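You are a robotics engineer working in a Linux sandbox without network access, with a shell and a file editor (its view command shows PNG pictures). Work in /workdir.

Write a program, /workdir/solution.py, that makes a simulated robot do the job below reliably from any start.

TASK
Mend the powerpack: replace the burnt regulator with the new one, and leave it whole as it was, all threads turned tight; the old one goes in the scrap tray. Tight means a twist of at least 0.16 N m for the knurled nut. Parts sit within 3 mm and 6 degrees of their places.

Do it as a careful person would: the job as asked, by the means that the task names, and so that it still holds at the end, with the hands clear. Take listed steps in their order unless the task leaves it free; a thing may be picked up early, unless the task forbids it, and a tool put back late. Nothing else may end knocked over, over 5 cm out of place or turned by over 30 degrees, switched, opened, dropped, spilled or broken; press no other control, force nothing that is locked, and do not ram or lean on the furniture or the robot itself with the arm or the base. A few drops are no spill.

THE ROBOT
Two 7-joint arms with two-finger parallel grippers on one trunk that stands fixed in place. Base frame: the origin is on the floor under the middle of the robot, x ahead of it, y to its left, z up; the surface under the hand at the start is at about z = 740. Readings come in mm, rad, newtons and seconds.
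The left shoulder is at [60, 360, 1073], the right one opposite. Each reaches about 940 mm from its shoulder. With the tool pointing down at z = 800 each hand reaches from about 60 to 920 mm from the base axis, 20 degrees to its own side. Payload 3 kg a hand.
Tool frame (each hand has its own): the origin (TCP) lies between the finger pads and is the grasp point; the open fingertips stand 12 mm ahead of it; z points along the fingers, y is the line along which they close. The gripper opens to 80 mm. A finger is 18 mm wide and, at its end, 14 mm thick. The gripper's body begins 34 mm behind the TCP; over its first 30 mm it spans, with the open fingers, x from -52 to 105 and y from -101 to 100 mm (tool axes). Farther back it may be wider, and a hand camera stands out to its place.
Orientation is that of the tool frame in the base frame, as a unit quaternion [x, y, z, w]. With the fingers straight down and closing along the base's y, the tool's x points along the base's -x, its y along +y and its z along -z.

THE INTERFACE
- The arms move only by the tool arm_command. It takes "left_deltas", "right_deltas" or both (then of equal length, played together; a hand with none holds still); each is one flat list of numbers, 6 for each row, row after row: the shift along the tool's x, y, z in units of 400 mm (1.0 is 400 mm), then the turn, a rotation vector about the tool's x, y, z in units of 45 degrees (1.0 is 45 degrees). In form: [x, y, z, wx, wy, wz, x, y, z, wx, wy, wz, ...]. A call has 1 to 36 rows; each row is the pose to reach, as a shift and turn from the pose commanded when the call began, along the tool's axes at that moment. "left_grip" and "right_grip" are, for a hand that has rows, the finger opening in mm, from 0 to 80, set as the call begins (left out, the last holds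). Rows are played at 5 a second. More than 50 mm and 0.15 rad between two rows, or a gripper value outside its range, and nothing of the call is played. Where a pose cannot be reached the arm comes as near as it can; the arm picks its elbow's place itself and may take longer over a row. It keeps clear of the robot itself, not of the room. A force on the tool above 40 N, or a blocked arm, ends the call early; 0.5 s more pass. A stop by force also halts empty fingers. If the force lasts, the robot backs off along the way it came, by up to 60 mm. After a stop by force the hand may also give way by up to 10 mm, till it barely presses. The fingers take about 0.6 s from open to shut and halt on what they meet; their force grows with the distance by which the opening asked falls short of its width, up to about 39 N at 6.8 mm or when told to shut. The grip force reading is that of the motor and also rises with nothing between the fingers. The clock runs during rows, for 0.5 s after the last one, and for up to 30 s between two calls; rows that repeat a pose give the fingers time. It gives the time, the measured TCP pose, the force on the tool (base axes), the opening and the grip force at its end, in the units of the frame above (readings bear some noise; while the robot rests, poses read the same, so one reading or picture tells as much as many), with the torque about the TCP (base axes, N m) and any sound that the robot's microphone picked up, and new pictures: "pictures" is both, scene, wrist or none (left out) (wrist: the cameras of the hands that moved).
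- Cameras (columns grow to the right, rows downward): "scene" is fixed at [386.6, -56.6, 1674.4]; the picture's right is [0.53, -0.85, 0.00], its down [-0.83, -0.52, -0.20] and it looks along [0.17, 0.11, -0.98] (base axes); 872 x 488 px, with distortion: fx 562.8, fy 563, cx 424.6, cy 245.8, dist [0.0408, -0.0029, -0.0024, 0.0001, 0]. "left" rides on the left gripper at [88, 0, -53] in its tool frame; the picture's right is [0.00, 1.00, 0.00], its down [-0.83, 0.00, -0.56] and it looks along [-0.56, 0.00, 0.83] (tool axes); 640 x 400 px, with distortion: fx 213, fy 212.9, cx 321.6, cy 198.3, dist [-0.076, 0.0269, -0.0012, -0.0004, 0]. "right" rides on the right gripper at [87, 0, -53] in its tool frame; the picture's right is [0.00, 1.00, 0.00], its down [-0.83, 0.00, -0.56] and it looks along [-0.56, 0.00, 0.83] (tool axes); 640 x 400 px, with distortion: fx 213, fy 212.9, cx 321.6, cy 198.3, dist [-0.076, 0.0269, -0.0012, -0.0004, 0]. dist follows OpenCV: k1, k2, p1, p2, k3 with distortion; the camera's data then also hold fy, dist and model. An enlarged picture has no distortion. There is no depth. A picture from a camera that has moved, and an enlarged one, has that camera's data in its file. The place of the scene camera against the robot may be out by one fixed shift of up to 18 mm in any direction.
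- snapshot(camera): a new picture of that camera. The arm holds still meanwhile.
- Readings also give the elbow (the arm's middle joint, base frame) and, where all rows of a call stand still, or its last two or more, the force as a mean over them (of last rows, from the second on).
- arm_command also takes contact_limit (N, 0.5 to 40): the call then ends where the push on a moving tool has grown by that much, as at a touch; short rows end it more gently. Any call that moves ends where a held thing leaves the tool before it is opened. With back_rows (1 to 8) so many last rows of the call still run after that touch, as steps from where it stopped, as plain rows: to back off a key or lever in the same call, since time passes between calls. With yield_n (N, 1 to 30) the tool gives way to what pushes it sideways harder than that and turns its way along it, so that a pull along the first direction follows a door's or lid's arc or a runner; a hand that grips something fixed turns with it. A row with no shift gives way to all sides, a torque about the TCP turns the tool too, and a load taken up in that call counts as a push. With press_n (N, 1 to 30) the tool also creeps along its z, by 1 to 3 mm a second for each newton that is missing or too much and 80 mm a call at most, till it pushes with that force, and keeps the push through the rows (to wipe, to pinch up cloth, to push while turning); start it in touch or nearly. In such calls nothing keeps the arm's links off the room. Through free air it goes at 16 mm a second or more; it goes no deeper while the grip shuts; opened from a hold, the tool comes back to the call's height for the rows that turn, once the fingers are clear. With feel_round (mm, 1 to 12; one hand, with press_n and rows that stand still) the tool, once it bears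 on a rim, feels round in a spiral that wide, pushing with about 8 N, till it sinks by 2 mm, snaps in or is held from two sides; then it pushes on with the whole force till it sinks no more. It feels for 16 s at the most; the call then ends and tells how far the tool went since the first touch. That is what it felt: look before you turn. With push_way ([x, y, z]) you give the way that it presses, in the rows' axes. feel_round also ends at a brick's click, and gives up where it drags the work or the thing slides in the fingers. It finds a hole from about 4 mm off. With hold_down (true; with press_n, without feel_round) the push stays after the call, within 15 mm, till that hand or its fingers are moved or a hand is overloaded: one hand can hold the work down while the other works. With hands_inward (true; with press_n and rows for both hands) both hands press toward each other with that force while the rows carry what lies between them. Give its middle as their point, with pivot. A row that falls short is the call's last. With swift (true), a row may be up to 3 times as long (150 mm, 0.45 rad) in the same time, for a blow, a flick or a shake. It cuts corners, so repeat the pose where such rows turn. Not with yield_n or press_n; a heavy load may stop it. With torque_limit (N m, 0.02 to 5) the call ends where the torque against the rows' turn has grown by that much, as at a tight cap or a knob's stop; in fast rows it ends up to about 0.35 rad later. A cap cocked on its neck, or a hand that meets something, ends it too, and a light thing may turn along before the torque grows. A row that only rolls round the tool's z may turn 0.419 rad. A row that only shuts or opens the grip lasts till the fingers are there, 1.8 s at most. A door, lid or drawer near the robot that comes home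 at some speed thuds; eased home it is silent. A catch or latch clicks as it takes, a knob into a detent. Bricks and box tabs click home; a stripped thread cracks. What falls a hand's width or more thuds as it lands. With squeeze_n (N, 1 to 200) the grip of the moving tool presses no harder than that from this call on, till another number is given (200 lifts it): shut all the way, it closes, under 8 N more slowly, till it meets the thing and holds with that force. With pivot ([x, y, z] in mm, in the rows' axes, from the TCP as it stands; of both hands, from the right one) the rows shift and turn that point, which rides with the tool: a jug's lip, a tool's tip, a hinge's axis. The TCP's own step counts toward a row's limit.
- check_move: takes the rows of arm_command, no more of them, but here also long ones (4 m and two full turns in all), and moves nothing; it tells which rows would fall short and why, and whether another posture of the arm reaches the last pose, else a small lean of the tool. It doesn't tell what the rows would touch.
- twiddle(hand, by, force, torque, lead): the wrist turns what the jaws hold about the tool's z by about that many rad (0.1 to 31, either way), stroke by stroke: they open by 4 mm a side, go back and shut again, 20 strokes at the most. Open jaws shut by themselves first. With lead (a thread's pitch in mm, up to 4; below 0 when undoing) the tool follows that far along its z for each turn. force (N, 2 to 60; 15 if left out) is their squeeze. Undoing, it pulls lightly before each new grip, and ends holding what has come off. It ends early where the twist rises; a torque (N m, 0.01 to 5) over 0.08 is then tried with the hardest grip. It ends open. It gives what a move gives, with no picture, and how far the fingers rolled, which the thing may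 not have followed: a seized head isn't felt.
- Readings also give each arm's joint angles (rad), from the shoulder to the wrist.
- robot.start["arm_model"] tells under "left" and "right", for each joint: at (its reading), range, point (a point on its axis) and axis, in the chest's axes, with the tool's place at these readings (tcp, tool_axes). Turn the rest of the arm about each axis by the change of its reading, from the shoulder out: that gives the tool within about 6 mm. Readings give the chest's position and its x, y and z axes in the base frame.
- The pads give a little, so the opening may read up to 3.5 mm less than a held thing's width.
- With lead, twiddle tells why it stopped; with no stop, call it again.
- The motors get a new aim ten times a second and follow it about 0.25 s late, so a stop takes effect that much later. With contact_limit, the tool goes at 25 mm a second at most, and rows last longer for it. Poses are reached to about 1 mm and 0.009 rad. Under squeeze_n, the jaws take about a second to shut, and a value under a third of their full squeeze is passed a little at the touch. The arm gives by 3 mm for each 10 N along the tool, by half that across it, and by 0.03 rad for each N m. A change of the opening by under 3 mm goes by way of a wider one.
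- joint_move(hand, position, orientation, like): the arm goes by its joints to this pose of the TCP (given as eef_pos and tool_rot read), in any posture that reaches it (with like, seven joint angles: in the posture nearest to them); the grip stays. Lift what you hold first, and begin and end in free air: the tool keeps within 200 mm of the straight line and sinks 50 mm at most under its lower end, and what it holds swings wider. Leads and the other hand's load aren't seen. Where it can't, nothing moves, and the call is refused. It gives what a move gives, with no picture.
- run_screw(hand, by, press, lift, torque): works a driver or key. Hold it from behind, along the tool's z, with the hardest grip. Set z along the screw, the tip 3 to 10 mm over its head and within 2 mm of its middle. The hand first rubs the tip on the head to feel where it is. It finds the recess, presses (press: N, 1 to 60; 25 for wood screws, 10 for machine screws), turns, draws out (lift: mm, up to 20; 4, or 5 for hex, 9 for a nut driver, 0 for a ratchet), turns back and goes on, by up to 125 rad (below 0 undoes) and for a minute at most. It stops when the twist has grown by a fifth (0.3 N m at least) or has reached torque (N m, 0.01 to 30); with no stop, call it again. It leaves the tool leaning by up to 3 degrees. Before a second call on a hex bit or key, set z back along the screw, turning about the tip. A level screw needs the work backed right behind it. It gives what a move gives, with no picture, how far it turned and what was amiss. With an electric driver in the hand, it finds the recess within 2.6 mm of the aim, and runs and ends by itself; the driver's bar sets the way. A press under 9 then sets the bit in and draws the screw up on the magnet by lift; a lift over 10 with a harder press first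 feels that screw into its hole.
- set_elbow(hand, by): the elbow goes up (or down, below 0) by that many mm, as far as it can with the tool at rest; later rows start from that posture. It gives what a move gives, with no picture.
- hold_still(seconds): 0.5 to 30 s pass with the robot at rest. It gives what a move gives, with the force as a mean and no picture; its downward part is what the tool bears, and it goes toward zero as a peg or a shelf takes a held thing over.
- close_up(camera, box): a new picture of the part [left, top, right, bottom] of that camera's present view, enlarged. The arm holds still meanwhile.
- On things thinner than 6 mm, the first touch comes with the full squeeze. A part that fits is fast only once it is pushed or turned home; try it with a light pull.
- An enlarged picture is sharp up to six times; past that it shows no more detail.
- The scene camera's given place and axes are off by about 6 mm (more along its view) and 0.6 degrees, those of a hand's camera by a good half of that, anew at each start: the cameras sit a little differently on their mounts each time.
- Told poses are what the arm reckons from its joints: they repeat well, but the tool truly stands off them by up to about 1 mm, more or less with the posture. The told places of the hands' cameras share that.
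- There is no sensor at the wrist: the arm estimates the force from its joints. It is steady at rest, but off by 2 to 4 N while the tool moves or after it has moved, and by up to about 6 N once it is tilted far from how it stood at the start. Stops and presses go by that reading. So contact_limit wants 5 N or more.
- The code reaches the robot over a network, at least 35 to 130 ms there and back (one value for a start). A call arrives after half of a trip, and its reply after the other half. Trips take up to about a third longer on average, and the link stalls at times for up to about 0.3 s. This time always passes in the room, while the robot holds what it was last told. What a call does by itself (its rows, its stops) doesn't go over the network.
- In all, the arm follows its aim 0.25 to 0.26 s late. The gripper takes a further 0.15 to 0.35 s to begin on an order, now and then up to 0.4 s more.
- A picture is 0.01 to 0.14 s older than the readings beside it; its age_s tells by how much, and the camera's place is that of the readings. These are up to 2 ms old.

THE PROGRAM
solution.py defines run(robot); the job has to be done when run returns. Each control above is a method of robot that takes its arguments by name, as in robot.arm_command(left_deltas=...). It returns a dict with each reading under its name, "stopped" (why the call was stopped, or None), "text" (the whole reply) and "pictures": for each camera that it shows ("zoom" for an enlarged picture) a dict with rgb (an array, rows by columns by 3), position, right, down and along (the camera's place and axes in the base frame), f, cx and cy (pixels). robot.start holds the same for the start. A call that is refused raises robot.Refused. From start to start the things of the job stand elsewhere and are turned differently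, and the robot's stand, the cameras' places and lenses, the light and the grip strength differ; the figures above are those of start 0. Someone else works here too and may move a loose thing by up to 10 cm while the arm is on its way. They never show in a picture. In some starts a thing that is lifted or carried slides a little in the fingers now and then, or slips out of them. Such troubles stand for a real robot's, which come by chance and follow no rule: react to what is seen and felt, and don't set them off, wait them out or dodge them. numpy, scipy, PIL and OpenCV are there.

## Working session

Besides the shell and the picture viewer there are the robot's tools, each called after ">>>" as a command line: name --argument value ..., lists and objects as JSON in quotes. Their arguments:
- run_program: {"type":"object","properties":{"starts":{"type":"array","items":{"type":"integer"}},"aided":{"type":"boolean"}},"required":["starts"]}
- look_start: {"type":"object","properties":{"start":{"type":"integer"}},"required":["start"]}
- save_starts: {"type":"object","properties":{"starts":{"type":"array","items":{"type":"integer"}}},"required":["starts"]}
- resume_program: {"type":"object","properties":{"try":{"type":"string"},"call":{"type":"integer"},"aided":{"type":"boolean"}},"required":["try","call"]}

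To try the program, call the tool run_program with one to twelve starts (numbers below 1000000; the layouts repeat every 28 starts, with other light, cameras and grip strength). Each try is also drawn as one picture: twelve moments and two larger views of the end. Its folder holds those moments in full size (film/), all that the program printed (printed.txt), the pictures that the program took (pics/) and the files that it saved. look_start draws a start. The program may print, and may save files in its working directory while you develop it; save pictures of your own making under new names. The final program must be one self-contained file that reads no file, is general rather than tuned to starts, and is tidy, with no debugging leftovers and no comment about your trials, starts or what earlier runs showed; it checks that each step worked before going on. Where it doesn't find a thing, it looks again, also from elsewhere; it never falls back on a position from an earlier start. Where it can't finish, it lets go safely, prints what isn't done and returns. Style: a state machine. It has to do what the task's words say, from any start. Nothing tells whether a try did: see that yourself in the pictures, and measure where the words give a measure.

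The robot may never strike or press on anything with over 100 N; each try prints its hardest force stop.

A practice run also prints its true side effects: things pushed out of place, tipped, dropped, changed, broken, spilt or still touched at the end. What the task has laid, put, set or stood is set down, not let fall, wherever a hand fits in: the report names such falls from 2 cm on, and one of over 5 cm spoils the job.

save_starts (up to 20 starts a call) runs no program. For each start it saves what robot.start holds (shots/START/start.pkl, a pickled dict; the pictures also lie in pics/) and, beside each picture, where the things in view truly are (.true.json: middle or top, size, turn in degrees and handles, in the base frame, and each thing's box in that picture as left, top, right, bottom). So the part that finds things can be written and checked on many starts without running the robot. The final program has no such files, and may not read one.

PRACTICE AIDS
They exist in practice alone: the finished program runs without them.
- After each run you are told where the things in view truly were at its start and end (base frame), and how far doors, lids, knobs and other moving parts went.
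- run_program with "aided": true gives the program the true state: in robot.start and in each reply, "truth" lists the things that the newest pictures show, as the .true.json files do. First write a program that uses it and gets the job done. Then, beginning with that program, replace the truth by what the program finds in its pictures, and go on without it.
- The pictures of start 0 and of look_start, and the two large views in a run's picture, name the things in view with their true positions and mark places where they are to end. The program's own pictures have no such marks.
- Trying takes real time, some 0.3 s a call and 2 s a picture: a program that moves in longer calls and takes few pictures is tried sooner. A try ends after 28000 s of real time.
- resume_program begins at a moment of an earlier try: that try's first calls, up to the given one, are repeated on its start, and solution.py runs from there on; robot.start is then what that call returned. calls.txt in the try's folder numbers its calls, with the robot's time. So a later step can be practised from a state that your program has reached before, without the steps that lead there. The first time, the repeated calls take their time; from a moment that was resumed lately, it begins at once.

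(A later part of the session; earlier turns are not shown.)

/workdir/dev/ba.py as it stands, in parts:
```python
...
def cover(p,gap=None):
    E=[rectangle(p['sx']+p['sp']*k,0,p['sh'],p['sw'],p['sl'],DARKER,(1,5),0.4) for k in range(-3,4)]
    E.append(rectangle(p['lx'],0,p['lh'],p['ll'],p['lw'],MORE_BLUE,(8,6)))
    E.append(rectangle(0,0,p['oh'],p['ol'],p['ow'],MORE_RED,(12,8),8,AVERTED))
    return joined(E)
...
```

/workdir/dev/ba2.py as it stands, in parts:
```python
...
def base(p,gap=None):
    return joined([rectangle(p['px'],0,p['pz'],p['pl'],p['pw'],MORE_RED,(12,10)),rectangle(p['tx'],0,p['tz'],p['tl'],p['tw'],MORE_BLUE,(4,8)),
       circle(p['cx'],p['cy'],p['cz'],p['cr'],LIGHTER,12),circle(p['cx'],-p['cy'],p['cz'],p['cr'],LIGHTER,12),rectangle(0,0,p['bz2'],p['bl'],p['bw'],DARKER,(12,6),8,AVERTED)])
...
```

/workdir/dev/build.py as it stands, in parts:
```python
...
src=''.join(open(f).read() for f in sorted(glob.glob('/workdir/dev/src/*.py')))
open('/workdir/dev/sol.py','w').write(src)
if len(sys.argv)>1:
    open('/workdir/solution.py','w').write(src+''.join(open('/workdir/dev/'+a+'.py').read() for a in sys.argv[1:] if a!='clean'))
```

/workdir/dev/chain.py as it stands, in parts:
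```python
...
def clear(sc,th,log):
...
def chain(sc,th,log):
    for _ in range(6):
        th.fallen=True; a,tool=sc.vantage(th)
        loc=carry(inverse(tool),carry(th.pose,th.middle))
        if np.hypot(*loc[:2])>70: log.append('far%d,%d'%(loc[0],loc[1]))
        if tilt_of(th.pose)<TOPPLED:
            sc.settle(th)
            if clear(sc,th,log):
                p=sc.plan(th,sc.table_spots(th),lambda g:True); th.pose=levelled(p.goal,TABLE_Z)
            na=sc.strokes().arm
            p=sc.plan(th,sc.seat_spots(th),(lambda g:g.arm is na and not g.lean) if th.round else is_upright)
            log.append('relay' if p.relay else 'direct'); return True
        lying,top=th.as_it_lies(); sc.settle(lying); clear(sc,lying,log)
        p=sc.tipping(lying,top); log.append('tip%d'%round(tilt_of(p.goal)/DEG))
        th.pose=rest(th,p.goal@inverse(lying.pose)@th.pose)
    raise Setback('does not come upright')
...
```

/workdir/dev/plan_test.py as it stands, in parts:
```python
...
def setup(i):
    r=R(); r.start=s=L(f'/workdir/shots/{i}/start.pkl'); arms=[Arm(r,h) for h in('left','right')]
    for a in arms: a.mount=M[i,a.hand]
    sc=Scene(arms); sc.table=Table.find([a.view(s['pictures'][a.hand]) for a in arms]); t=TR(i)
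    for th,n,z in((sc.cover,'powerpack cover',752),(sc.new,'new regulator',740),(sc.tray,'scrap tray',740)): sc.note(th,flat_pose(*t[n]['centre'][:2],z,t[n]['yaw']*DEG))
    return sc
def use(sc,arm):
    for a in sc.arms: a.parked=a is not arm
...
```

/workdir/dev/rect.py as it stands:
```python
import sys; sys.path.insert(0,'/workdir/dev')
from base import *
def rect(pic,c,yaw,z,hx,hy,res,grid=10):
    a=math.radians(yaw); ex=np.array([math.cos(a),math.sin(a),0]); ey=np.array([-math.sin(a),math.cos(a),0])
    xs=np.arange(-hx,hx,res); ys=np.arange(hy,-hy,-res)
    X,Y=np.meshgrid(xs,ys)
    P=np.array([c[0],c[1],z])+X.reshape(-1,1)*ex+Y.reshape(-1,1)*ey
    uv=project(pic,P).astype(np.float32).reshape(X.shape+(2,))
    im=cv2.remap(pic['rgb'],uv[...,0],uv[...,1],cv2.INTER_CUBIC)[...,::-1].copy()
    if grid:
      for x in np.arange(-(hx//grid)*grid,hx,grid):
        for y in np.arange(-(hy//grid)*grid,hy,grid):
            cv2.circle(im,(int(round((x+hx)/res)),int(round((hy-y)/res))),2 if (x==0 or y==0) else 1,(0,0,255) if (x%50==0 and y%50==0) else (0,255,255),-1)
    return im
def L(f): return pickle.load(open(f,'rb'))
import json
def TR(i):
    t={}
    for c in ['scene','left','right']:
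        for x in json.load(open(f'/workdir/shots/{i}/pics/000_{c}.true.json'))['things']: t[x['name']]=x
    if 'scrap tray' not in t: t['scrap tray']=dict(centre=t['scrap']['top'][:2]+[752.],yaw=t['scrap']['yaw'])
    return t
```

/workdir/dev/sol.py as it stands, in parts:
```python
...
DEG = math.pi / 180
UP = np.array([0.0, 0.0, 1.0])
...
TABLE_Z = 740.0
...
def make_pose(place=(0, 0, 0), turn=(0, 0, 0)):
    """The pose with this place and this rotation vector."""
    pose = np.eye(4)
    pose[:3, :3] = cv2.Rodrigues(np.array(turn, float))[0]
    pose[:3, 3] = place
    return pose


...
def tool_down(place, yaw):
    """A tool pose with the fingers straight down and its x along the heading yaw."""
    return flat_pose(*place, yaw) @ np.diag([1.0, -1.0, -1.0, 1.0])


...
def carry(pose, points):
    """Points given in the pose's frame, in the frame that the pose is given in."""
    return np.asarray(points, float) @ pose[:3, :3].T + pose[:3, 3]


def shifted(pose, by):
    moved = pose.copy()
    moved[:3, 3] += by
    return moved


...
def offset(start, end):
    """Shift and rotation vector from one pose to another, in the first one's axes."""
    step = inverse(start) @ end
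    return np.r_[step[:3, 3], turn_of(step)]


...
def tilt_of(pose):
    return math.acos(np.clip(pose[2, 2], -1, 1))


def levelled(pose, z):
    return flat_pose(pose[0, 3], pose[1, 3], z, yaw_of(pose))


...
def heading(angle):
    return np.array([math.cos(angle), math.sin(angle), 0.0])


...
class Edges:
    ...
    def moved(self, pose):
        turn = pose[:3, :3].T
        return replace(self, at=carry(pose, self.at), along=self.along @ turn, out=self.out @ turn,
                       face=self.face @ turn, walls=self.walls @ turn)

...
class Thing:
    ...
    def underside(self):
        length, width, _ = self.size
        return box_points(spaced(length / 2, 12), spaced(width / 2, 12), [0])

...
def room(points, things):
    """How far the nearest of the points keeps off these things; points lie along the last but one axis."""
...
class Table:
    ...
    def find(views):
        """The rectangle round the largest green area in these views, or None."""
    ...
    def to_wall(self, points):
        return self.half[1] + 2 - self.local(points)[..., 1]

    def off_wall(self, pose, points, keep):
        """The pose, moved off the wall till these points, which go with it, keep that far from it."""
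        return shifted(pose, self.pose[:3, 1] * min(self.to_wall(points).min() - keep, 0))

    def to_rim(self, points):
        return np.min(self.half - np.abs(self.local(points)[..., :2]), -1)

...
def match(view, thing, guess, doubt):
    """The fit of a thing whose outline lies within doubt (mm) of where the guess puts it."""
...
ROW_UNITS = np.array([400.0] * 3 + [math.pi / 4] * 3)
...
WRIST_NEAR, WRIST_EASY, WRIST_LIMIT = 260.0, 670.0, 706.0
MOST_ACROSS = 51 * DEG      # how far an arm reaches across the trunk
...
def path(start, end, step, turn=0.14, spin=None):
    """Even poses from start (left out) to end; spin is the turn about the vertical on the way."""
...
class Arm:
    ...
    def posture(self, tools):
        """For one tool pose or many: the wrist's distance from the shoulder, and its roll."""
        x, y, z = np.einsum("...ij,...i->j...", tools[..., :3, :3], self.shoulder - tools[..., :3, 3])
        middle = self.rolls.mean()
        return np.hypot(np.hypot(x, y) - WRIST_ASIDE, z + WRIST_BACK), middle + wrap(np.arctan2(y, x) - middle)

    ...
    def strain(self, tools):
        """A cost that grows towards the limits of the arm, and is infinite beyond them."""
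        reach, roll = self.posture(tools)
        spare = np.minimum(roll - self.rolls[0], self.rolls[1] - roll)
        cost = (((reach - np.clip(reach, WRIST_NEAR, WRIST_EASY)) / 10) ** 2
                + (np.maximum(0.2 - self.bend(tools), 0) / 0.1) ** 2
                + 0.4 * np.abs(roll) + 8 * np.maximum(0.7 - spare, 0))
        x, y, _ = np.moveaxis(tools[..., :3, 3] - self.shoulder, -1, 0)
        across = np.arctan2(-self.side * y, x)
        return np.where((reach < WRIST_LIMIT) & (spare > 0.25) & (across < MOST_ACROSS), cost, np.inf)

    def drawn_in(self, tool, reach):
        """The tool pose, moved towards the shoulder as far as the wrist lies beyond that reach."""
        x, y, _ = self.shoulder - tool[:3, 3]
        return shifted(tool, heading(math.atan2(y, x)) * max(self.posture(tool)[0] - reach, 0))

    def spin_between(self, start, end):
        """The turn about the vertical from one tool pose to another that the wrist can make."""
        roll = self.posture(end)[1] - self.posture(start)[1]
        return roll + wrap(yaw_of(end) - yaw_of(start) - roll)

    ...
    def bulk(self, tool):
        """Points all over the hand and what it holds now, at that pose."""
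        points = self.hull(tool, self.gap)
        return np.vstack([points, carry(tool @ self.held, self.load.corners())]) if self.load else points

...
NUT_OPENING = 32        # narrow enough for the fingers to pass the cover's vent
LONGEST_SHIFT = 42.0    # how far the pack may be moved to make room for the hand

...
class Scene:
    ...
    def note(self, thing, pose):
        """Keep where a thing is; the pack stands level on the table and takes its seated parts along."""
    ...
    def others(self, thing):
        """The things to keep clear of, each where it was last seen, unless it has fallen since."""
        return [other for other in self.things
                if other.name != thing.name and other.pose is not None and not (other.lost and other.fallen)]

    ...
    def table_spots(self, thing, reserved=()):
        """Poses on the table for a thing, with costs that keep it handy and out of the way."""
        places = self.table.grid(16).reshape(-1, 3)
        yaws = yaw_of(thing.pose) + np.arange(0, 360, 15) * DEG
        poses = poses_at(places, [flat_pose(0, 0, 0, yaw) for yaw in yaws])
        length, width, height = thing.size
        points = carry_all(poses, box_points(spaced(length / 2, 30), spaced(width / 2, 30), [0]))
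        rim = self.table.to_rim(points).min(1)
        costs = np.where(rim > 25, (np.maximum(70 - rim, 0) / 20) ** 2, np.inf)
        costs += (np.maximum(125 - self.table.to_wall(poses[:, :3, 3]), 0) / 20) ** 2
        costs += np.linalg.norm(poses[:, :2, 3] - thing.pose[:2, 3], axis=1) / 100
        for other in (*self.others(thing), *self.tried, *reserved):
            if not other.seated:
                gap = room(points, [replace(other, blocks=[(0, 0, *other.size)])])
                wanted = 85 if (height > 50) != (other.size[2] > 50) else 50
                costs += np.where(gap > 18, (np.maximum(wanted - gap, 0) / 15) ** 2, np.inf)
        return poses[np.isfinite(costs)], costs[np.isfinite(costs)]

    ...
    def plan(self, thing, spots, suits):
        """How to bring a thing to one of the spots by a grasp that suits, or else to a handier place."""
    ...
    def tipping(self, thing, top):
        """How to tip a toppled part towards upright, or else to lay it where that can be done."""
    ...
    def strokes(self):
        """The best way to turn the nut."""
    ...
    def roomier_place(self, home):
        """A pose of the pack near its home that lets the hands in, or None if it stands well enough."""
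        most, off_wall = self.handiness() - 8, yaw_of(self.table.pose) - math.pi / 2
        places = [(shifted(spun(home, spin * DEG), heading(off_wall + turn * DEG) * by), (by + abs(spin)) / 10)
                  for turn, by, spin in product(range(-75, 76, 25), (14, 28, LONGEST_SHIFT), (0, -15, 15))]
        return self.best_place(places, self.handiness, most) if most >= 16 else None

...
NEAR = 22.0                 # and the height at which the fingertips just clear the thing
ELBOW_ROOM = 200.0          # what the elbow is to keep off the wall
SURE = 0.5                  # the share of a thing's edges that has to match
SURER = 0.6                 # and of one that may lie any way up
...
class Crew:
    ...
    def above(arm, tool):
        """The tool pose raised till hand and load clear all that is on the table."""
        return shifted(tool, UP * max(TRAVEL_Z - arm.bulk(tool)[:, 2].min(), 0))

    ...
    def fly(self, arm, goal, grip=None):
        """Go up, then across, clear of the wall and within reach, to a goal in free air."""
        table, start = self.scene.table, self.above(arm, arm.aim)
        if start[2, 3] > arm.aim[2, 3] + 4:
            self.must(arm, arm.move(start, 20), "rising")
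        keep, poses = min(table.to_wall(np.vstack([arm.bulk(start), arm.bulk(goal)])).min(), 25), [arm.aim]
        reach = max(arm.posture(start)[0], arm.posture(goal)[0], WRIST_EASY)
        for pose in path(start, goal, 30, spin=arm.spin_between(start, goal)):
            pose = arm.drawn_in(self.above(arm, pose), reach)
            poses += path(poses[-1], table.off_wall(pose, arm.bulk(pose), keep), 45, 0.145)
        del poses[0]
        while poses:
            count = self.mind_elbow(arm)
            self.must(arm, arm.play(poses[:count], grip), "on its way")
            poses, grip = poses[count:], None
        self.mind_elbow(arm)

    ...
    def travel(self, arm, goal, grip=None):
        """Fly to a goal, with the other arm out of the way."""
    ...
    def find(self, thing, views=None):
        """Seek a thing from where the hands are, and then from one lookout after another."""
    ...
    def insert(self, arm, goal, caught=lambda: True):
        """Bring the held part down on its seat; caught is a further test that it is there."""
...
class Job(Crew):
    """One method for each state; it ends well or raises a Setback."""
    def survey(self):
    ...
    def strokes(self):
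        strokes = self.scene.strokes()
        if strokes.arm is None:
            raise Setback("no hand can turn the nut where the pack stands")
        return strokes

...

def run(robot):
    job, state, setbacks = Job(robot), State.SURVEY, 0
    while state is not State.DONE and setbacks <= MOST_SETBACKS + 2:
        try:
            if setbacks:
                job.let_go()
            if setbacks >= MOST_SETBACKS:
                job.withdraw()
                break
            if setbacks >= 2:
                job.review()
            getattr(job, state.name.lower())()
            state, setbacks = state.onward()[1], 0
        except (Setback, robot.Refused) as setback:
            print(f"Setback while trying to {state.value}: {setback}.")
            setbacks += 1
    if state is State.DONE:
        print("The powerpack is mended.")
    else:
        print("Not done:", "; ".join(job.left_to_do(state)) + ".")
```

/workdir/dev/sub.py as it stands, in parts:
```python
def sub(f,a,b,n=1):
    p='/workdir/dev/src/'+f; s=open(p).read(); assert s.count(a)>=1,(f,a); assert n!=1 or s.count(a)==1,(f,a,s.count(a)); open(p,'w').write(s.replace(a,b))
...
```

View /tmp/m.png

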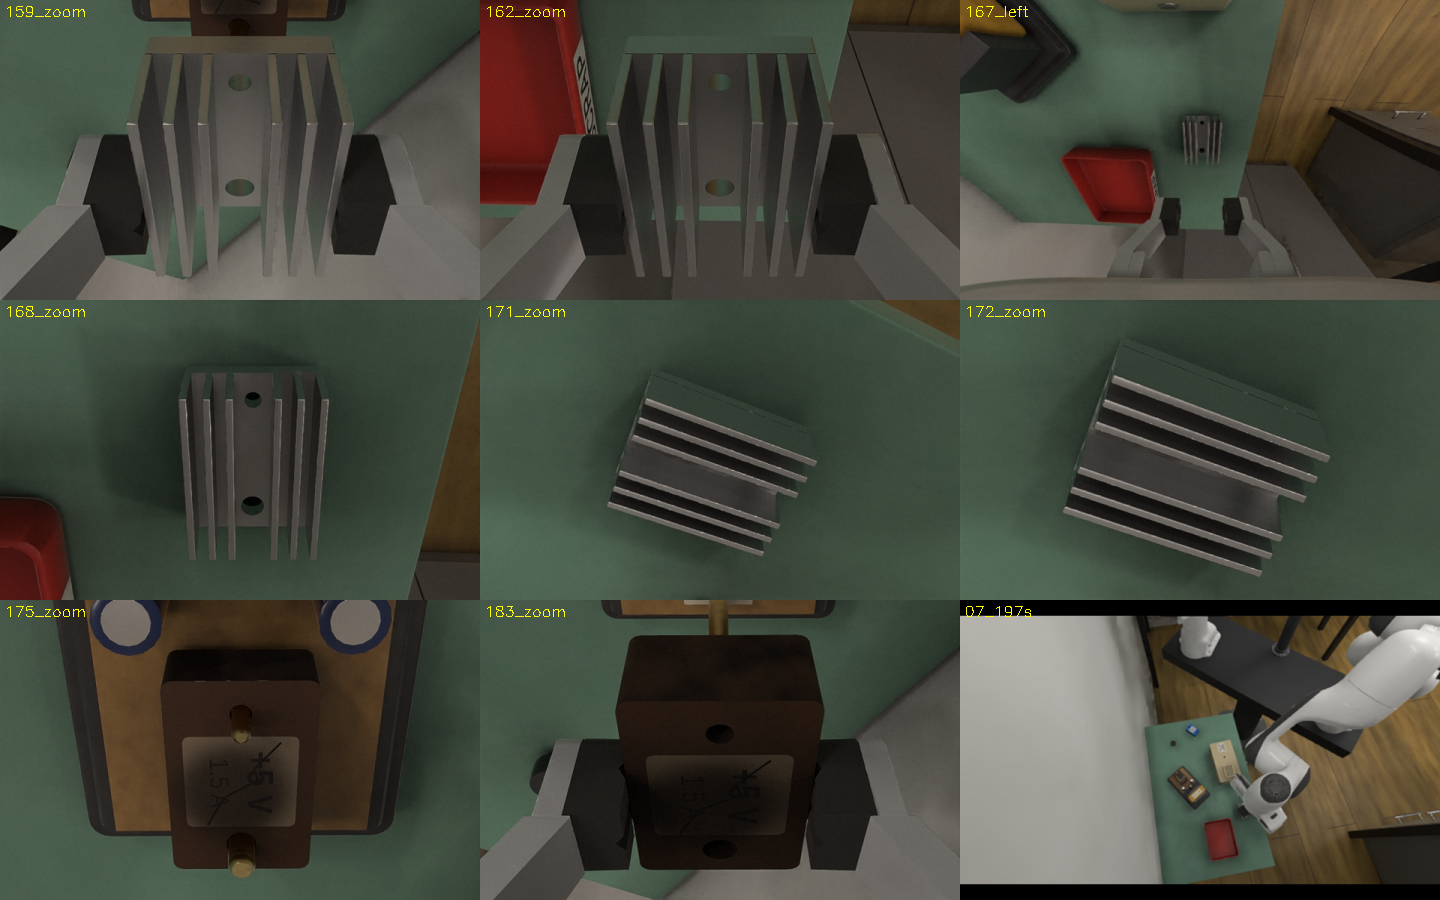

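```bash
cd /workdir && cat > /tmp/mv.py <<'E'
import re,glob,numpy as np
for f in sorted(glob.glob('/workdir/runs/*/log.txt')):
    L=open(f).read().split('\n')
    for k,l in enumerate(L):
        m=re.search(r'TRUTH moved (.*?) \[(\S+), (\S+), (\S+)\] (\S+) -> \[(\S+), (\S+), (\S+)\] (\S+) (\S+)',l)
        if m:
            a=np.array([float(m.group(i)) for i in(2,3,4)]); b=np.array([float(m.group(i)) for i in(6,7,8)])
            if abs(a[2]-b[2])<1.5 and a[2]<775 and np.linalg.norm(a-b)>12 and abs(float(m.group(5))-float(m.group(9)))<8:
                print(f.split('/')[-2],m.group(1),a[:2],b[:2],'d %.0f'%np.linalg.norm(a-b),'reach %.0f'%min(np.hypot(b[0]-60,b[1]-s) for s in(360,-360)))
E
python3 /tmp/mv.py; sed -n 1,60p dev/stuck.py
```

```text
019_start0 heat sink [787. 165.] [848. 120.] d 76 reach 824
019_start16 new regulator [ 696. -114.] [ 709. -147.] d 35 reach 683
019_start24 heat sink [679. 179.] [655. 227.] d 54 reach 610
019_start24 new regulator [ 616. -124.] [ 627. -133.] d 14 reach 611
020_start8 knurled nut [582. 186.] [631. 129.] d 75 reach 616
021_start24 powerpack cover [476. -24.] [498. -88.] d 68 reach 516
022_start1 knurled nut [458. -42.] [459.  10.] d 52 reach 531
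022_start3 heat sink [ 353. -383.] [ 391. -347.] d 52 reach 331
022_start7 heat sink [ 532. -136.] [482. -85.] d 71 reach 504
030_start121 powerpack cover [ 359. -507.] [ 333. -465.] d 49 reach 292
030_start138 heat sink [ 534. -130.] [ 464. -153.] d 74 reach 454
032_start170 new regulator [781. 221.] [717. 155.] d 92 reach 688
032_start181 heat sink [456. -76.] [ 483. -150.] d 79 reach 472
033_start197 powerpack cover [757. 144.] [823. 144.] d 66 reach 793
033_start199 heat sink [ 784. -351.] [ 749. -420.] d 77 reach 692
033_start209 powerpack cover [760. 234.] [762. 263.] d 29 reach 709
033_start209 powerpack cover [762. 263.] [763. 276.] d 13 reach 708
036_start252 new regulator [471.  40.] [483. -39.] d 80 reach 531
036_start259 powerpack cover [423.   4.] [446.  63.] d 63 reach 487
036_start269 powerpack cover [481. -53.] [ 499. -106.] d 56 reach 507
036_start270 heat sink [472. -51.] [ 426. -109.] d 74 reach 444
038_start1 powerpack cover [748. 164.] [663. 203.] d 94 reach 623
038_start1 new regulator [638.   5.] [661.  24.] d 30 reach 689
039_start3 new regulator [ 329. -490.] [ 393. -447.] d 77 reach 344
040_start3 new regulator [ 493. -537.] [ 522. -527.] d 31 reach 491
041_start263 new regulator [801. 233.] [825. 215.] d 30 reach 779
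042_start281 powerpack cover [762. 137.] [779.  86.] d 54 reach 769
042_start282 new regulator [542. -29.] [558. -90.] d 63 reach 566
044_start679856 powerpack cover [ 535. -106.] [497. -66.] d 55 reach 527
044_start71860 knurled nut [656. 136.] [606. 112.] d 55 reach 600
048_start230 powerpack cover [794. -71.] [ 740. -131.] d 81 reach 718
048_start294 powerpack cover [ 558. -174.] [ 514. -163.] d 45 reach 495
import sys; sys.path.insert(0,'/workdir/dev')
from plan_test import *
from multiprocessing import Pool
import pickle
def staged(i):
    sc=setup(i); sh=sc.roomier_place(sc.base.pose)
    if sh is not None: sc.note(sc.cover,sh@make_pose(sc.cover.seat))
    for th,spots in((sc.nut,sc.nut_spots),(sc.cover,sc.table_spots),(sc.sink,sc.table_spots)):
        p=sc.plan(th,spots(th),is_upright); th.seated=False; th.pose=levelled(p.goal,TABLE_Z)
    sc.old.seated=False; sc.things.remove(sc.old)
    return sc
def more(sc,thing,leans,sides):
    x,z,length,width=thing.handle; own=replace(thing,pose=np.eye(4)); found=[]
    turns,skews=(range(0,360,15),[0]) if thing.round else (range(0,360,90),range(-30,31,15))
    for turn,skew,lean in product(turns,skews,leans):
        dip=9*math.sin(abs(lean)*DEG)-12*(1-math.cos(lean*DEG))
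        hold=tool_down((x,0,z+dip),turn*DEG)@make_pose(turn=(0,lean*DEG,0))
        lw=turn%180==90 and not thing.round; b,s=(length,width) if lw else (width,length)
        op=round(b*math.cos(skew*DEG)+s*math.sin(abs(skew)*DEG)+9)
        found+=[Grasp(a,hold,b,op,skew*DEG,lean*DEG,0) for a in sc.arms if room(a.hull(spun(hold,skew*DEG),op),[own])>1.5]
    return found
def can(sc,th,gs): return any(sc.effort(g.arm,g.tool(th.pose),g.openings,th)<math.inf for g in gs)
def one(i):
    rng=np.random.default_rng(i); sc=staged(i); out=[]
    for th in (sc.new,sc.sink,sc.nut):
        p0=th.pose; seat=sc.seat_of(th); A=sc.grasps(th); B=more(sc,th,(-40,40,-50,50),[0]); n=0
        if th is sc.sink: sc.new.seated=True; sc.new.pose=sc.seat_of(sc.new)
        if th is sc.nut:
            for t in(sc.sink,sc.cover): t.seated=True; t.pose=sc.seat_of(t)
        while n<60:
            u=rng.choice([0,1,rng.random()]); at=p0[:2,3]*(1-u)+seat[:2,3]*u
            onpack=room(np.array([[*at,TABLE_Z]]),[sc.base])<15
            at=at+rng.normal(size=2)*(70 if onpack else 20)
            th.pose=flat_pose(*at,TABLE_Z,rng.random()*6.3); pts=carry(th.pose,th.underside())
            if room(pts,sc.others(th))<0.5 or sc.table.to_rim(pts).min()<0: continue
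            n+=1; a=can(sc,th,A); r=dict(i=i,th=th.name,a=a,pose=th.pose,wall=sc.table.to_wall(th.pose[:3,3]),near=min((float(room(pts,[o])),o.name) for o in sc.others(th)))
            if not a:
                r['b']=can(sc,th,B); keep=list(sc.things); r['c']=[]; r['d']=[]
                for o in sc.others(th):
                    if not o.seated and o is not sc.base:
                        sc.things=[t for t in keep if t is not o]
                        if can(sc,th,A): r['c'].append(o.name)
                        elif can(sc,th,B): r['d'].append(o.name)
                sc.things=[th]; r['alone']=can(sc,th,A+B); sc.things=keep
            out.append(r)
        th.pose=p0
    return out
if __name__=='__main__':
    R=sum(Pool(2).map(one,range(28)),[]); pickle.dump(R,open('/tmp/stuck.pkl','wb'))
    for n in('new regulator','heat sink','knurled nut'):
        q=[r for r in R if r['th']==n]; s=[r for r in q if not r['a']]
        print(n,len(q),'stuck',len(s),'lean',sum(r['b'] for r in s),'move',sum(bool(r['c']) for r in s),'either',sum(bool(r['b'] or r['c'] or r['d']) for r in s),'alone',sum(r['alone'] for r in s))
        rest=[r for r in s if not(r['b'] or r['c'] or r['d'])]
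        print('  rest:',[(r['i'],round(r['wall']),round(r['near'][0]),r['near'][1][-4:]) for r in rest][:40])
```

```bash
cd /workdir && cat > dev/moved.py <<'E'
import sys; sys.path.insert(0,'/workdir/dev')
from plan_test import *
from chain import clear
from multiprocessing import Pool
import pickle
def one(a):
    i,N=a; rng=np.random.default_rng(i); sc=setup(i); out=[]
    sh=sc.roomier_place(sc.base.pose)
    if sh is not None: sc.note(sc.cover,sh@make_pose(sc.cover.seat))
    na=sc.strokes().arm; use(sc,na); sq=is_upright; ng=lambda g:g.arm is na and not g.lean
    for th,spots,suits,seat in((sc.nut,sc.nut_spots,ng,False),(sc.cover,sc.table_spots,sq,False),(sc.sink,sc.table_spots,sq,False),(sc.old,sc.tray_spots,lambda g:True,False),
        (sc.new,sc.seat_spots,sq,True),(sc.sink,sc.seat_spots,sq,True),(sc.cover,sc.seat_spots,sq,True),(sc.nut,sc.seat_spots,ng,True)):
        if th is sc.nut and seat: sc.undone=6; na=sc.strokes().arm
        for k in range(3):
            if not th.seated:
                p0=th.pose; n=0; tries=0
                while n<N and tries<2000:
                    tries+=1
                    P=shifted(p0,heading(rng.random()*6.283)*rng.uniform(30,100)); pts=carry(P,th.underside())
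                    if room(pts,sc.others(th))<3 or sc.table.to_rim(pts).min()<10: continue
                    n+=1; keep=[(t,t.pose,t.seated,t.fallen) for t in sc.things]; th.pose=P; log=[]
                    r=dict(i=i,th=th.name,relay=k,frm=p0,pose=P,wall=round(float(sc.table.to_wall(P[:3,3]))),reach=round(min(np.hypot(*(P[:2,3]-a.shoulder[:2])) for a in sc.arms)),near=min((round(float(room(pts,[o]))),o.name) for o in sc.others(th)),log=log,err=None)
                    try:
                        if th is not sc.cover and clear(sc,th,log): th.pose=levelled(sc.plan(th,sc.table_spots(th),lambda g:True).goal,TABLE_Z)
                        r['cost']=sc.plan(th,spots(th),suits).cost
                    except Setback as e: r['err']=str(e)
                    out.append(r)
                    for t,p,s,f in keep: t.pose,t.seated,t.fallen=p,s,f
            p=sc.plan(th,spots(th),suits); use(sc,p.grasp.arm); th.seated=seat and not p.relay; th.pose=levelled(p.goal,p.goal[2,3])
            if not p.relay: break
        if th is sc.old: sc.things.remove(th)
    return out
if __name__=='__main__':
    R=sum(Pool(2).map(one,[(i,int(sys.argv[1])) for i in range(28)],1),[]); pickle.dump(R,open('/tmp/moved.pkl','wb'))
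    for n in('burnt regulator','new regulator','heat sink','cover','knurled nut'):
        q=[r for r in R if r['th']==n]; print(n,len(q),'failed',sum(bool(r['err']) for r in q),'cleared',sum(bool(r['log']) for r in q if not r['err']),'brush',sum(r.get('cost',0)>100 for r in q))
        for r in q:
            if r['err']: print('  ',r['i'],r['relay'],r['frm'][:2,3].round(),'->',r['pose'][:2,3].round(),'reach',r['reach'],'wall',r['wall'],r['near'],r['log'],r['err'][:30])
E
time OMP_NUM_THREADS=1 timeout 560 python3 dev/moved.py 8
```

```text
burnt regulator 8 failed 0 cleared 0 brush 0
new regulator 272 failed 2 cleared 0 brush 0
   1 0 [394.  18.] -> [346.   5.] reach 456 wall 357 (81, 'knurled nut') ['pack'] no room can be made round the 
   9 0 [ 402. -331.] -> [ 384. -397.] reach 326 wall 251 (3, 'powerpack base') ['cover'] no hand can move the cover fro
heat sink 224 failed 0 cleared 0 brush 0
cover 224 failed 0 cleared 0 brush 0
knurled nut 240 failed 0 cleared 5 brush 5
real	1m29.138s
user	2m54.330s
sys	0m1.221s
```

```bash
cd /workdir && python3 - <<'E'
s=open('dev/chain.py').read()
if 'REACH' not in s:
    s=s.replace("p=sc.tipping(lying,top); log.append('tip%d'%round(tilt_of(p.goal)/DEG))","p=sc.tipping(lying,top); log.append('tip%d'%round(tilt_of(p.goal)/DEG)); log.append('REACH%d'%min(np.hypot(*(p.goal[:2,3]-a.shoulder[:2])) for a in sc.arms))")
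    s+='''    rs=np.array([int(x[5:]) for r in R for x in r['log'] if x.startswith('REACH')]); print('tips',len(rs),'reach pct',np.percentile(rs,[50,75,90,97,100]),'over 770: %.2f'%(rs>770).mean())
'''
    open('dev/chain.py','w').write(s)
E
time OMP_NUM_THREADS=1 timeout 570 python3 dev/chain.py 6
```

```text
new regulator 168 failed 2 tmax 3
   1 5 tilt 0 wall 342 (88, 'knurled nut') [] the new regulator lies out of reach
   24 1 tilt 180 wall 4 (8, 'powerpack base') ['pack'] no hand can move the pack from where it stands
heat sink 168 failed 1 tmax 2
   9 4 tilt 90 wall 14 (142, 'scrap tray') ['pack'] no room can be made round the heat sink
knurled nut 168 failed 7 tmax 3
   4 4 tilt 90 wall 221 (1, 'scrap tray') ['cover', 'pack'] no room can be made round the knurled nut
   4 6 tilt 90 wall 118 (10, 'cover') ['cover', 'pack'] no room can be made round the knurled nut
   13 2 tilt 0 wall 29 (75, 'cover') ['cover', 'pack'] no room can be made round the knurled nut
   18 3 tilt 0 wall 6 (36, 'cover') ['far50,-72', 'cover', 'pack'] no room can be made round the knurled nut
   24 1 tilt 90 wall 91 (8, 'cover') ['cover', 'pack'] no hand can move the pack from where it stands
   24 5 tilt 180 wall 31 (4, 'cover') ['cover', 'pack'] no hand can move the pack from where it stands
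   27 5 tilt 180 wall 74 (13, 'cover') ['far85,-36', 'cover', 'pack'] no room can be made round the knurled nut
tips 582 reach pct [569.   640.75 719.9  759.57 841.  ] over 770: 0.03
real	2m45.038s
user	5m22.264s
sys	0m1.356s
```

```bash
cd /workdir && python3 - <<'E'
s=open('dev/sol.py').read()
s=s[:s.index('def run(robot):')]+'''
def run(robot):
    job=Job(robot); job.survey(); sc=job.scene
    for arm in job.arms:
        def down(x,y,z,roll=0,lean=0):
            a=math.atan2(arm.shoulder[1]-y,arm.shoulder[0]-x)
            return tool_down((x,y,z),a+roll*DEG)@make_pose(turn=(0,lean*DEG,0))
        job.travel(arm,down(420,0,880))
        for x,y in((346,0),(320,0),(290,0),(260,0),(346,-40),(346,-80),(346,-130),(420,-150),(420,-220),(500,-250)):
            y=y*arm.side
            out=[]
            for roll in(-90,0,90):
                goal=down(x,y,758,roll); over=shifted(goal,UP*110)
                poses=path(arm.aim,over,60,0.4)+path(over,goal,60)
                rows=np.array([offset(arm.aim,p) for p in poses])/ROW_UNITS
                r=robot.check_move(**{arm.hand+"_deltas":rows.ravel().tolist()})
                out.append(r["text"].replace("\\n"," ")[:110])
            a=math.atan2(-arm.side*(y-arm.shoulder[1]),x-arm.shoulder[0])/DEG
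            print(arm.hand,x,y,"across %.0f"%a,*(set(out) if len(set(out))==1 else out),sep=" | ")
'''
open('solution.py','w').write(s)
E
```

```text
(no output)
```

>>> run_program --starts '[1]' --aided true

```text
start 1: the program ran to its end; ended at 23 s after 73 calls; force stops 0; side effects: none; picture: runs/051_start1/film.png
truly, at the start (base frame, mm): powerpack base middle [638.0, -39.0, 776.0], turned -177.0 degrees; new regulator middle [394.0, 18.0, 748.0], turned -143.0 degrees; powerpack cover middle [638.0, -39.0, 785.0], turned -177.0 degrees; knurled nut middle [652.0, -38.0, 812.0], turned -177.0 degrees; scrap top [503.0, 105.0, 744.0], turned -131.0 degrees; scrap tray middle [503.0, 105.0, 752.0], turned -131.0 degrees
truly, at the end (base frame, mm): powerpack base middle [638.0, -39.0, 776.0], turned -177.0 degrees; new regulator middle [394.0, 18.0, 748.0], turned -143.0 degrees; powerpack cover middle [638.0, -39.0, 785.0], turned -177.0 degrees; knurled nut middle [652.0, -38.0, 812.0], turned -177.0 degrees; scrap top [503.0, 105.0, 744.0], turned -131.0 degrees; scrap tray middle [503.0, 105.0, 752.0], turned -131.0 degrees
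left | 346 | 0.0 | across 52 | every row is in reach
left | 320 | 0.0 | across 54 | every row is in reach
left | 290 | 0.0 | across 57 | every row is in reach
left | 260 | 0.0 | across 61 | every row is in reach
left | 346 | -40.0 | across 54 | every row is in reach
left | 346 | -80.0 | across 57 | every row is in reach
left | 346 | -130.0 | across 60 | every row is in reach
left | 420 | -150.0 | across 55 | every row is in reach
left | 420 | -220.0 | across 58 | every row is in reach
left | 500 | -250.0 | across 54 | every row is in reach
right | 346 | -0.0 | across 52 | every row is in reach
right | 320 | -0.0 | across 54 | every row is in reach
right | 290 | -0.0 | across 57 | every row is in reach
right | 260 | -0.0 | across 61 | every row is in reach
right | 346 | 40.0 | across 54 | every row is in reach
right | 346 | 80.0 | across 57 | every row is in reach
right | 346 | 130.0 | across 60 | every row is in reach
right | 420 | 150.0 | across 55 | every row is in reach
right | 420 | 220.0 | across 58 | every row is in reach
right | 500 | 250.0 | across 54 | every row is in reach
```

```bash
cd /workdir && cp dev/cand_049.py solution.py; grep -n "ACROSS" dev/src_0*/*.py | cut -c1-170; ls -la --time-style=+%H:%M dev/src_0* -d; for b in 030 032 033 034 035 036 037; do grep -H "SETBACK.*\(on its way\|rising\|coming down\|turning back\)" runs/${b}_*/log.txt | cut -c1-260 | head -8; done
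```

```text
dev/src_033/40_arm.py:11:MOST_ACROSS = 51 * DEG      # how far an arm reaches across the trunk
dev/src_033/40_arm.py:133:        return np.where((reach < WRIST_LIMIT) & (spare > 0.25) & (across < MOST_ACROSS), cost, np.inf)
dev/src_035/40_arm.py:11:MOST_ACROSS = 51 * DEG      # how far an arm reaches across the trunk
dev/src_035/40_arm.py:135:        return np.where((reach < WRIST_LIMIT) & (spare > 0.25) & (across < MOST_ACROSS), cost, np.inf)
dev/src_035pre/40_arm.py:11:MOST_ACROSS = 51 * DEG      # how far an arm reaches across the trunk
dev/src_035pre/40_arm.py:135:        return np.where((reach < WRIST_LIMIT) & (spare > 0.25) & (across < MOST_ACROSS), cost, np.inf)
dev/src_037/40_arm.py:11:MOST_ACROSS = 51 * DEG      # how far an arm reaches across the trunk
dev/src_037/40_arm.py:135:        return np.where((reach < WRIST_LIMIT) & (spare > 0.25) & (across < MOST_ACROSS), cost, np.inf)
dev/src_041/40_arm.py:11:MOST_ACROSS = 51 * DEG      # how far an arm reaches across the trunk
dev/src_041/40_arm.py:135:        return np.where((reach < WRIST_LIMIT) & (spare > 0.25) & (across < MOST_ACROSS), cost, np.inf)
dev/src_043/40_arm.py:11:MOST_ACROSS = 51 * DEG      # how far an arm reaches across the trunk
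dev/src_043/40_arm.py:135:        return np.where((reach < WRIST_LIMIT) & (spare > 0.25) & (across < MOST_ACROSS), cost, np.inf)
dev/src_049/40_arm.py:11:MOST_ACROSS = 51 * DEG      # how far an arm reaches across the trunk
dev/src_049/40_arm.py:137:        return np.where((reach < WRIST_LIMIT) & (spare > 0.25) & (across < MOST_ACROSS), cost, np.inf)
drwxr-xr-x 2 agent agent 4096 18:05 dev/src_021
drwxr-xr-x 2 agent agent 4096 21:53 dev/src_033
drwxr-xr-x 2 agent agent 4096 00:01 dev/src_035
drwxr-xr-x 2 agent agent 4096 23:41 dev/src_035pre
drwxr-xr-x 2 agent agent 4096 00:48 dev/src_037
drwxr-xr-x 2 agent agent 4096 02:12 dev/src_041
drwxr-xr-x 2 agent agent 4096 03:34 dev/src_043
drwxr-xr-x 2 agent agent 4096 05:23 dev/src_049
runs/032_start149/log.txt: 516.4 #349 !!!!! SETBACK the right arm stopped on its way: stopped in row 18 (right hand): the arm was blocked (forearm on something outside); the commanded pose is now the measured one
runs/032_start149/log.txt: 518.0 #351 !!!!! SETBACK the right arm stopped on its way: stopped in row 2 (right hand): the arm was blocked; the commanded pose is now the measured one
runs/032_start170/log.txt: 418.5 #305 !!!!! SETBACK the right arm stopped on its way: stopped in row 18 (right hand): the held thing left the tool; the commanded pose is now the measured one
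runs/032_start170/log.txt:1798.9 #1190 !!!!! SETBACK the right arm stopped on its way: stopped in row 7 (right hand): the held thing left the tool; the commanded pose is now the measured one
runs/033_start212/log.txt: 343.3 #242 !!!!! SETBACK the right arm stopped on its way: stopped in row 9 (right hand): the held thing left the tool; the commanded pose is now the measured one
runs/033_start223/log.txt: 235.6 #176 !!!!! SETBACK the left arm stopped on its way: stopped in row 9 (left hand): the held thing left the tool; the commanded pose is now the measured one
runs/034_start227/log.txt: 620.6 #474 !!!!! SETBACK the right arm stopped coming down: out of reach
runs/036_start263/log.txt: 373.5 #270 !!!!! SETBACK the left arm stopped on its way: out of reach
runs/036_start263/log.txt: 376.2 #272 !!!!! SETBACK the left arm stopped on its way: out of reach
runs/036_start263/log.txt: 378.9 #274 !!!!! SETBACK the left arm stopped on its way: out of reach
runs/036_start263/log.txt: 381.6 #276 !!!!! SETBACK the left arm stopped on its way: out of reach
runs/036_start263/log.txt: 384.1 #278 !!!!! SETBACK the left arm stopped on its way: out of reach
runs/036_start263/log.txt: 386.7 #280 !!!!! SETBACK the left arm stopped on its way: out of reach
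runs/036_start263/log.txt: 389.6 #282 !!!!! SETBACK the left arm stopped on its way: out of reach
runs/036_start263/log.txt: 392.0 #284 !!!!! SETBACK the left arm stopped on its way: out of reachgrep: runs/035_*/log.txt: No such file or directory
grep: runs/037_*/log.txt: No such file or directory
```

```bash
cd /workdir && for b in 021 022 023 024 025 026 027 028 029 030 031; do grep -H "STOP.*\(blocked\|passed its limit\)" runs/${b}_*/log.txt 2>/dev/null | cut -c1-330 | head -4; done; python3 - <<'E'
import re,glob,math
import numpy as np
# largest across angles reached low over the table, without a stop
rows=[]
for f in glob.glob('/workdir/runs/*/log.txt'):
    for l in open(f):
        m=re.match(r'\s*[\d.]+ #(\d+)\s+([lr]) \d+ \{.*?\} \[(\S+) (\S+) (\S+)\] yaw (\S+).* E\[(\S+) (\S+) (\S+)\]',l)
        if m:
            s=1 if m.group(2)=='l' else -1; x,y,z=(float(m.group(i)) for i in(3,4,5))
            a=math.degrees(math.atan2(-s*(y-360*s),x-60))
            if a>49: rows.append((round(a),f.split('/')[-2],m.group(1),m.group(2),x,y,z,m.group(7),m.group(8),m.group(9),l[l.find('STOP'):][:110].strip() if 'STOP' in l else ''))
seen=set()
for r in sorted(rows,reverse=True):
    if (r[1],bool(r[-1])) not in seen: seen.add((r[1],bool(r[-1]))); print(r)
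E
```

```text
runs/023_start37/log.txt: 313.9 #221   r 14 {'right_grip': 61.0} [460.1 -360.6 851.6] yaw -124 F [1.4 0.9 2.7] Tz 0.10 gap 60.7 0.0  STOP stopped in row 14 (right hand): the arm was blocked; the commanded pose is now the measure ['the right forearm leant on something, up to 22 N', 'stops so far: 1']
runs/030_start121/log.txt: 398.4 #312   r 13 {'contact_limit': 8} [495.6 -471.3 876.7] yaw -124 F [1.0 -0.8 0.0] Tz 0.04 gap 23.5 21.4 J[-1.7 0.5 1.3 2.5 -0.8 0.7 -0.7] E[123 -523 1349]  STOP stopped in row 7 (right hand): the arm was blocked; the commanded pose is now the measured ['the right forearm leant on something, up to 4
(50, '041_start277', '188', 'l', 447.6, -105.1, 850.0, '244', '227', '1308', '')
(50, '038_start1', '269', 'l', 487.7, -147.8, 854.3, '245', '189', '1280', '')
(50, '038_start1', '163', 'l', 489.4, -148.9, 759.6, '265', '159', '1228', 'STOP stopped in row 8 (left hand): the force on the tool changed by as much as was asked; the c')
(50, '036_start259', '124', 'l', 398.5, -36.4, 877.9, '172', '251', '1360', '')
(50, '033_start216', '221', 'l', 387.5, -27.7, 854.7, '183', '254', '1356', '')
(50, '033_start216', '163', 'l', 388.3, -28.5, 759.9, '225', '203', '1307', 'STOP stopped in row 8 (left hand): the force on the tool changed by as much as was asked; the c')
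(50, '032_start181', '412', 'l', 483.4, -150.1, 854.9, '253', '196', '1279', '')
(50, '032_start181', '202', 'l', 461.0, -111.8, 763.2, '285', '131', '1133', 'STOP stopped in row 8 (left hand): the force on the tool changed by as much as was asked; the c')
(49, '040_start1', '378', 'l', 409.6, -45.8, 848.9, '201', '242', '1343', '')
(49, '040_start1', '343', 'l', 410.3, -46.4, 756.2, '237', '198', '1294', 'STOP stopped in row 8 (left hand): the force on the tool changed by as much as was asked; the c')
(49, '036_start259', '121', 'l', 398.6, -36.2, 808.0, '205', '220', '1329', 'STOP stopped in row 8 (left hand): the force on the tool changed by as much as was asked; the c')
(49, '032_start143', '705', 'l', 529.6, -186.8, 979.1, '243', '184', '1279', '')
```

```bash
cd /workdir && python3 - <<'E'
import sys
sys.path.insert(0,'/workdir/dev')
from sub import *
sub('60_crew.py','''        keep, poses = min(table.to_wall(np.vstack([arm.bulk(start), arm.bulk(goal)])).min(), 25), [arm.aim]
        reach = max(arm.posture(start)[0], arm.posture(goal)[0], WRIST_EASY)
        for pose in path(start, goal, 30, spin=arm.spin_between(start, goal)):
            pose = arm.drawn_in(self.above(arm, pose), reach)
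            poses += path(poses[-1], table.off_wall(pose, arm.bulk(pose), keep), 45, 0.145)
        del poses[0]
''','''        reach, poses = max(arm.posture(start)[0], arm.posture(goal)[0], WRIST_EASY), [arm.aim]
        for pose in [start] + path(start, goal, 30, spin=arm.spin_between(start, goal)):
            pose = arm.drawn_in(self.above(arm, pose), reach)
            poses += path(poses[-1], table.off_wall(pose, arm.bulk(pose), HAND_ROOM), 45, 0.145)
        poses = poses[1:] + path(poses[-1], self.above(arm, goal), 10)
''')
sub('60_crew.py','''ELBOW_ROOM = 200.0          # what the elbow is to keep off the wall
''','''HAND_ROOM = 30.0            # what a hand on its way is to keep off the wall
ELBOW_ROOM = 200.0          # and what its elbow is
''')
sub('50_plan.py','''        costs += np.linalg.norm(poses[:, :2, 3] - thing.pose[:2, 3], axis=1) / 100
''','''        far = np.min([np.linalg.norm(poses[:, :2, 3] - arm.shoulder[:2], axis=1) for arm in self.arms], 0)
        costs += (np.maximum(far - HANDY, 0) / 12) ** 2
        costs += np.linalg.norm(poses[:, :2, 3] - thing.pose[:2, 3], axis=1) / 100
''')
sub('50_plan.py','''LONGEST_SHIFT = 42.0''','''HANDY = 750.0           # how far from a shoulder a thing is easily taken
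LONGEST_SHIFT = 42.0''')
sub('40_arm.py','''        across = np.arctan2(-self.side * y, x)
        return np.where((reach < WRIST_LIMIT) & (spare > 0.25) & (across < MOST_ACROSS), cost, np.inf)
''','''        own_side = self.side * tools[..., 1, 3] > -25
        cost += np.where(np.arctan2(-self.side * y, x) < MOST_ACROSS, 0, np.where(own_side, 40, np.inf))
        return np.where((reach < WRIST_LIMIT) & (spare > 0.25), cost, np.inf)
''')
sub('40_arm.py','# how far an arm reaches across the trunk','# how far an arm readily reaches across the trunk')
E
python3 dev/build.py; awk 'length>118' dev/sol.py; python3 /tmp/w.py | tail -16; cp dev/sol.py /tmp/sol_new.py; (OMP_NUM_THREADS=1 python3 dev/plan_test.py > /tmp/pt_new.txt); cp dev/cand_049.py dev/sol.py; (OMP_NUM_THREADS=1 python3 dev/plan_test.py > /tmp/pt_old.txt); python3 dev/build.py; diff <(sed 's/ [0-9]*s$//' /tmp/pt_old.txt) <(sed 's/ [0-9]*s$//' /tmp/pt_new.txt)
```

```text
918 22 [238.   2.] [ 545. -314. 1087.] table [702.  -2.] -135 [320. 198.]
509128 4 [226.   7.] [ 562. -235. 1011.] table [672.  32.] -134 [312. 201.]
634673 25 [324.  -7.] [ 516. -210. 1081.] table [632.  74.] -135 [315. 199.]
837402 6 [496.  39.] [ 567. -312. 1097.] table [730. -28.] -135 [313. 209.]
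right
start 6.785468855553461 [ -78.  -47. -105.] [133.9, -341.0, 1389.9] 326.6964199884227 [0.169, -0.019, 0.075, 2.257, 0.002, 0.901, 0.243]
[ 546. -218. 1011.] 180 wall 30.0 [ -78.  -47. -105.]
[ 559. -202. 1000.] -172 wall 30.0 [ -47.  -78. -105.]
[ 570. -184.  989.] -164 wall 30.0 [ -15. -101.  -34.]
[ 581. -166.  977.] -156 wall 30.0 [ -15. -101.  -34.]
[ 594. -150.  966.] -148 wall 30.0 [ -15. -101.  -34.]
[ 608. -135.  955.] -140 wall 30.0 [ -15. -101.  -34.]
[ 623. -120.  944.] -133 wall 30.0 [  15. -101.  -75.]
[ 637. -105.  933.] -125 wall 30.0 [  15. -101.  -75.]
[652. -91. 922.] -117 wall 30.0 [  15. -101.  -75.]
[669. -79. 911.] -109 wall 30.0 [  15. -101.  -75.]
3c3
< 2 h9 nut r 155 | knur r0:3 | cove r0:3 | heat r0:7 | burn l0t24:9 | new l180:1 | heat r0:4 | cove r0:1 | knur r-15:0
---
> 2 h9 nut r 155 | knur r0:3 | cove r0:3 | heat r0:7 | burn l0t24:9 | new l180:1 | heat r0:3 | cove r0:1 | knur r-15:0
7,8c7,8
< 6 h9 nut l 155 | knur l180:3 | cove l180:9 | heat r0:5 | burn l180t24:9 | new r0s15p-10:24[w9] | heat r0:0 | cove r0:1 | knur l-165:3
< 7 h9 nut l 155 | knur l180:3 | cove l180:9 | heat l180:5 | burn l180:1 | new ~l90p-20:43[w11] l180:1 | heat l180:1 | cove l180:3 | knur l180:0
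---
> 6 h9 nut l 155 | knur l180:3 | cove l180:9 | heat r0:5 | burn l180t24:9 | new r0s15p-10:24[w9] | heat r0:1 | cove r0:1 | knur l-165:3
> 7 h9 nut l 155 | knur l180:3 | cove l180:9 | heat l180:5 | burn l180:1 | new ~l90p-20:44[w11] l180:1 | heat l180:1 | cove l180:3 | knur l180:0
19c19
< 18 h16 nut r 105 | knur r-45:3 | cove r0:19[w13] | heat r0:6[w13] | burn r0:4[w13] | new r0s-15:21[w13] | heat r0:3[w13] | cove r0:7[w13] | knur r-45:0
---
> 18 h16 nut r 105 | knur r-45:3 | cove l-90p-10:29 | heat r0:9[w13] | burn r0:4[w13] | new ~r180:20 r0:3[w13] | heat r0:3[w13] | cove l-90p-10:17 | knur r-45:3
```

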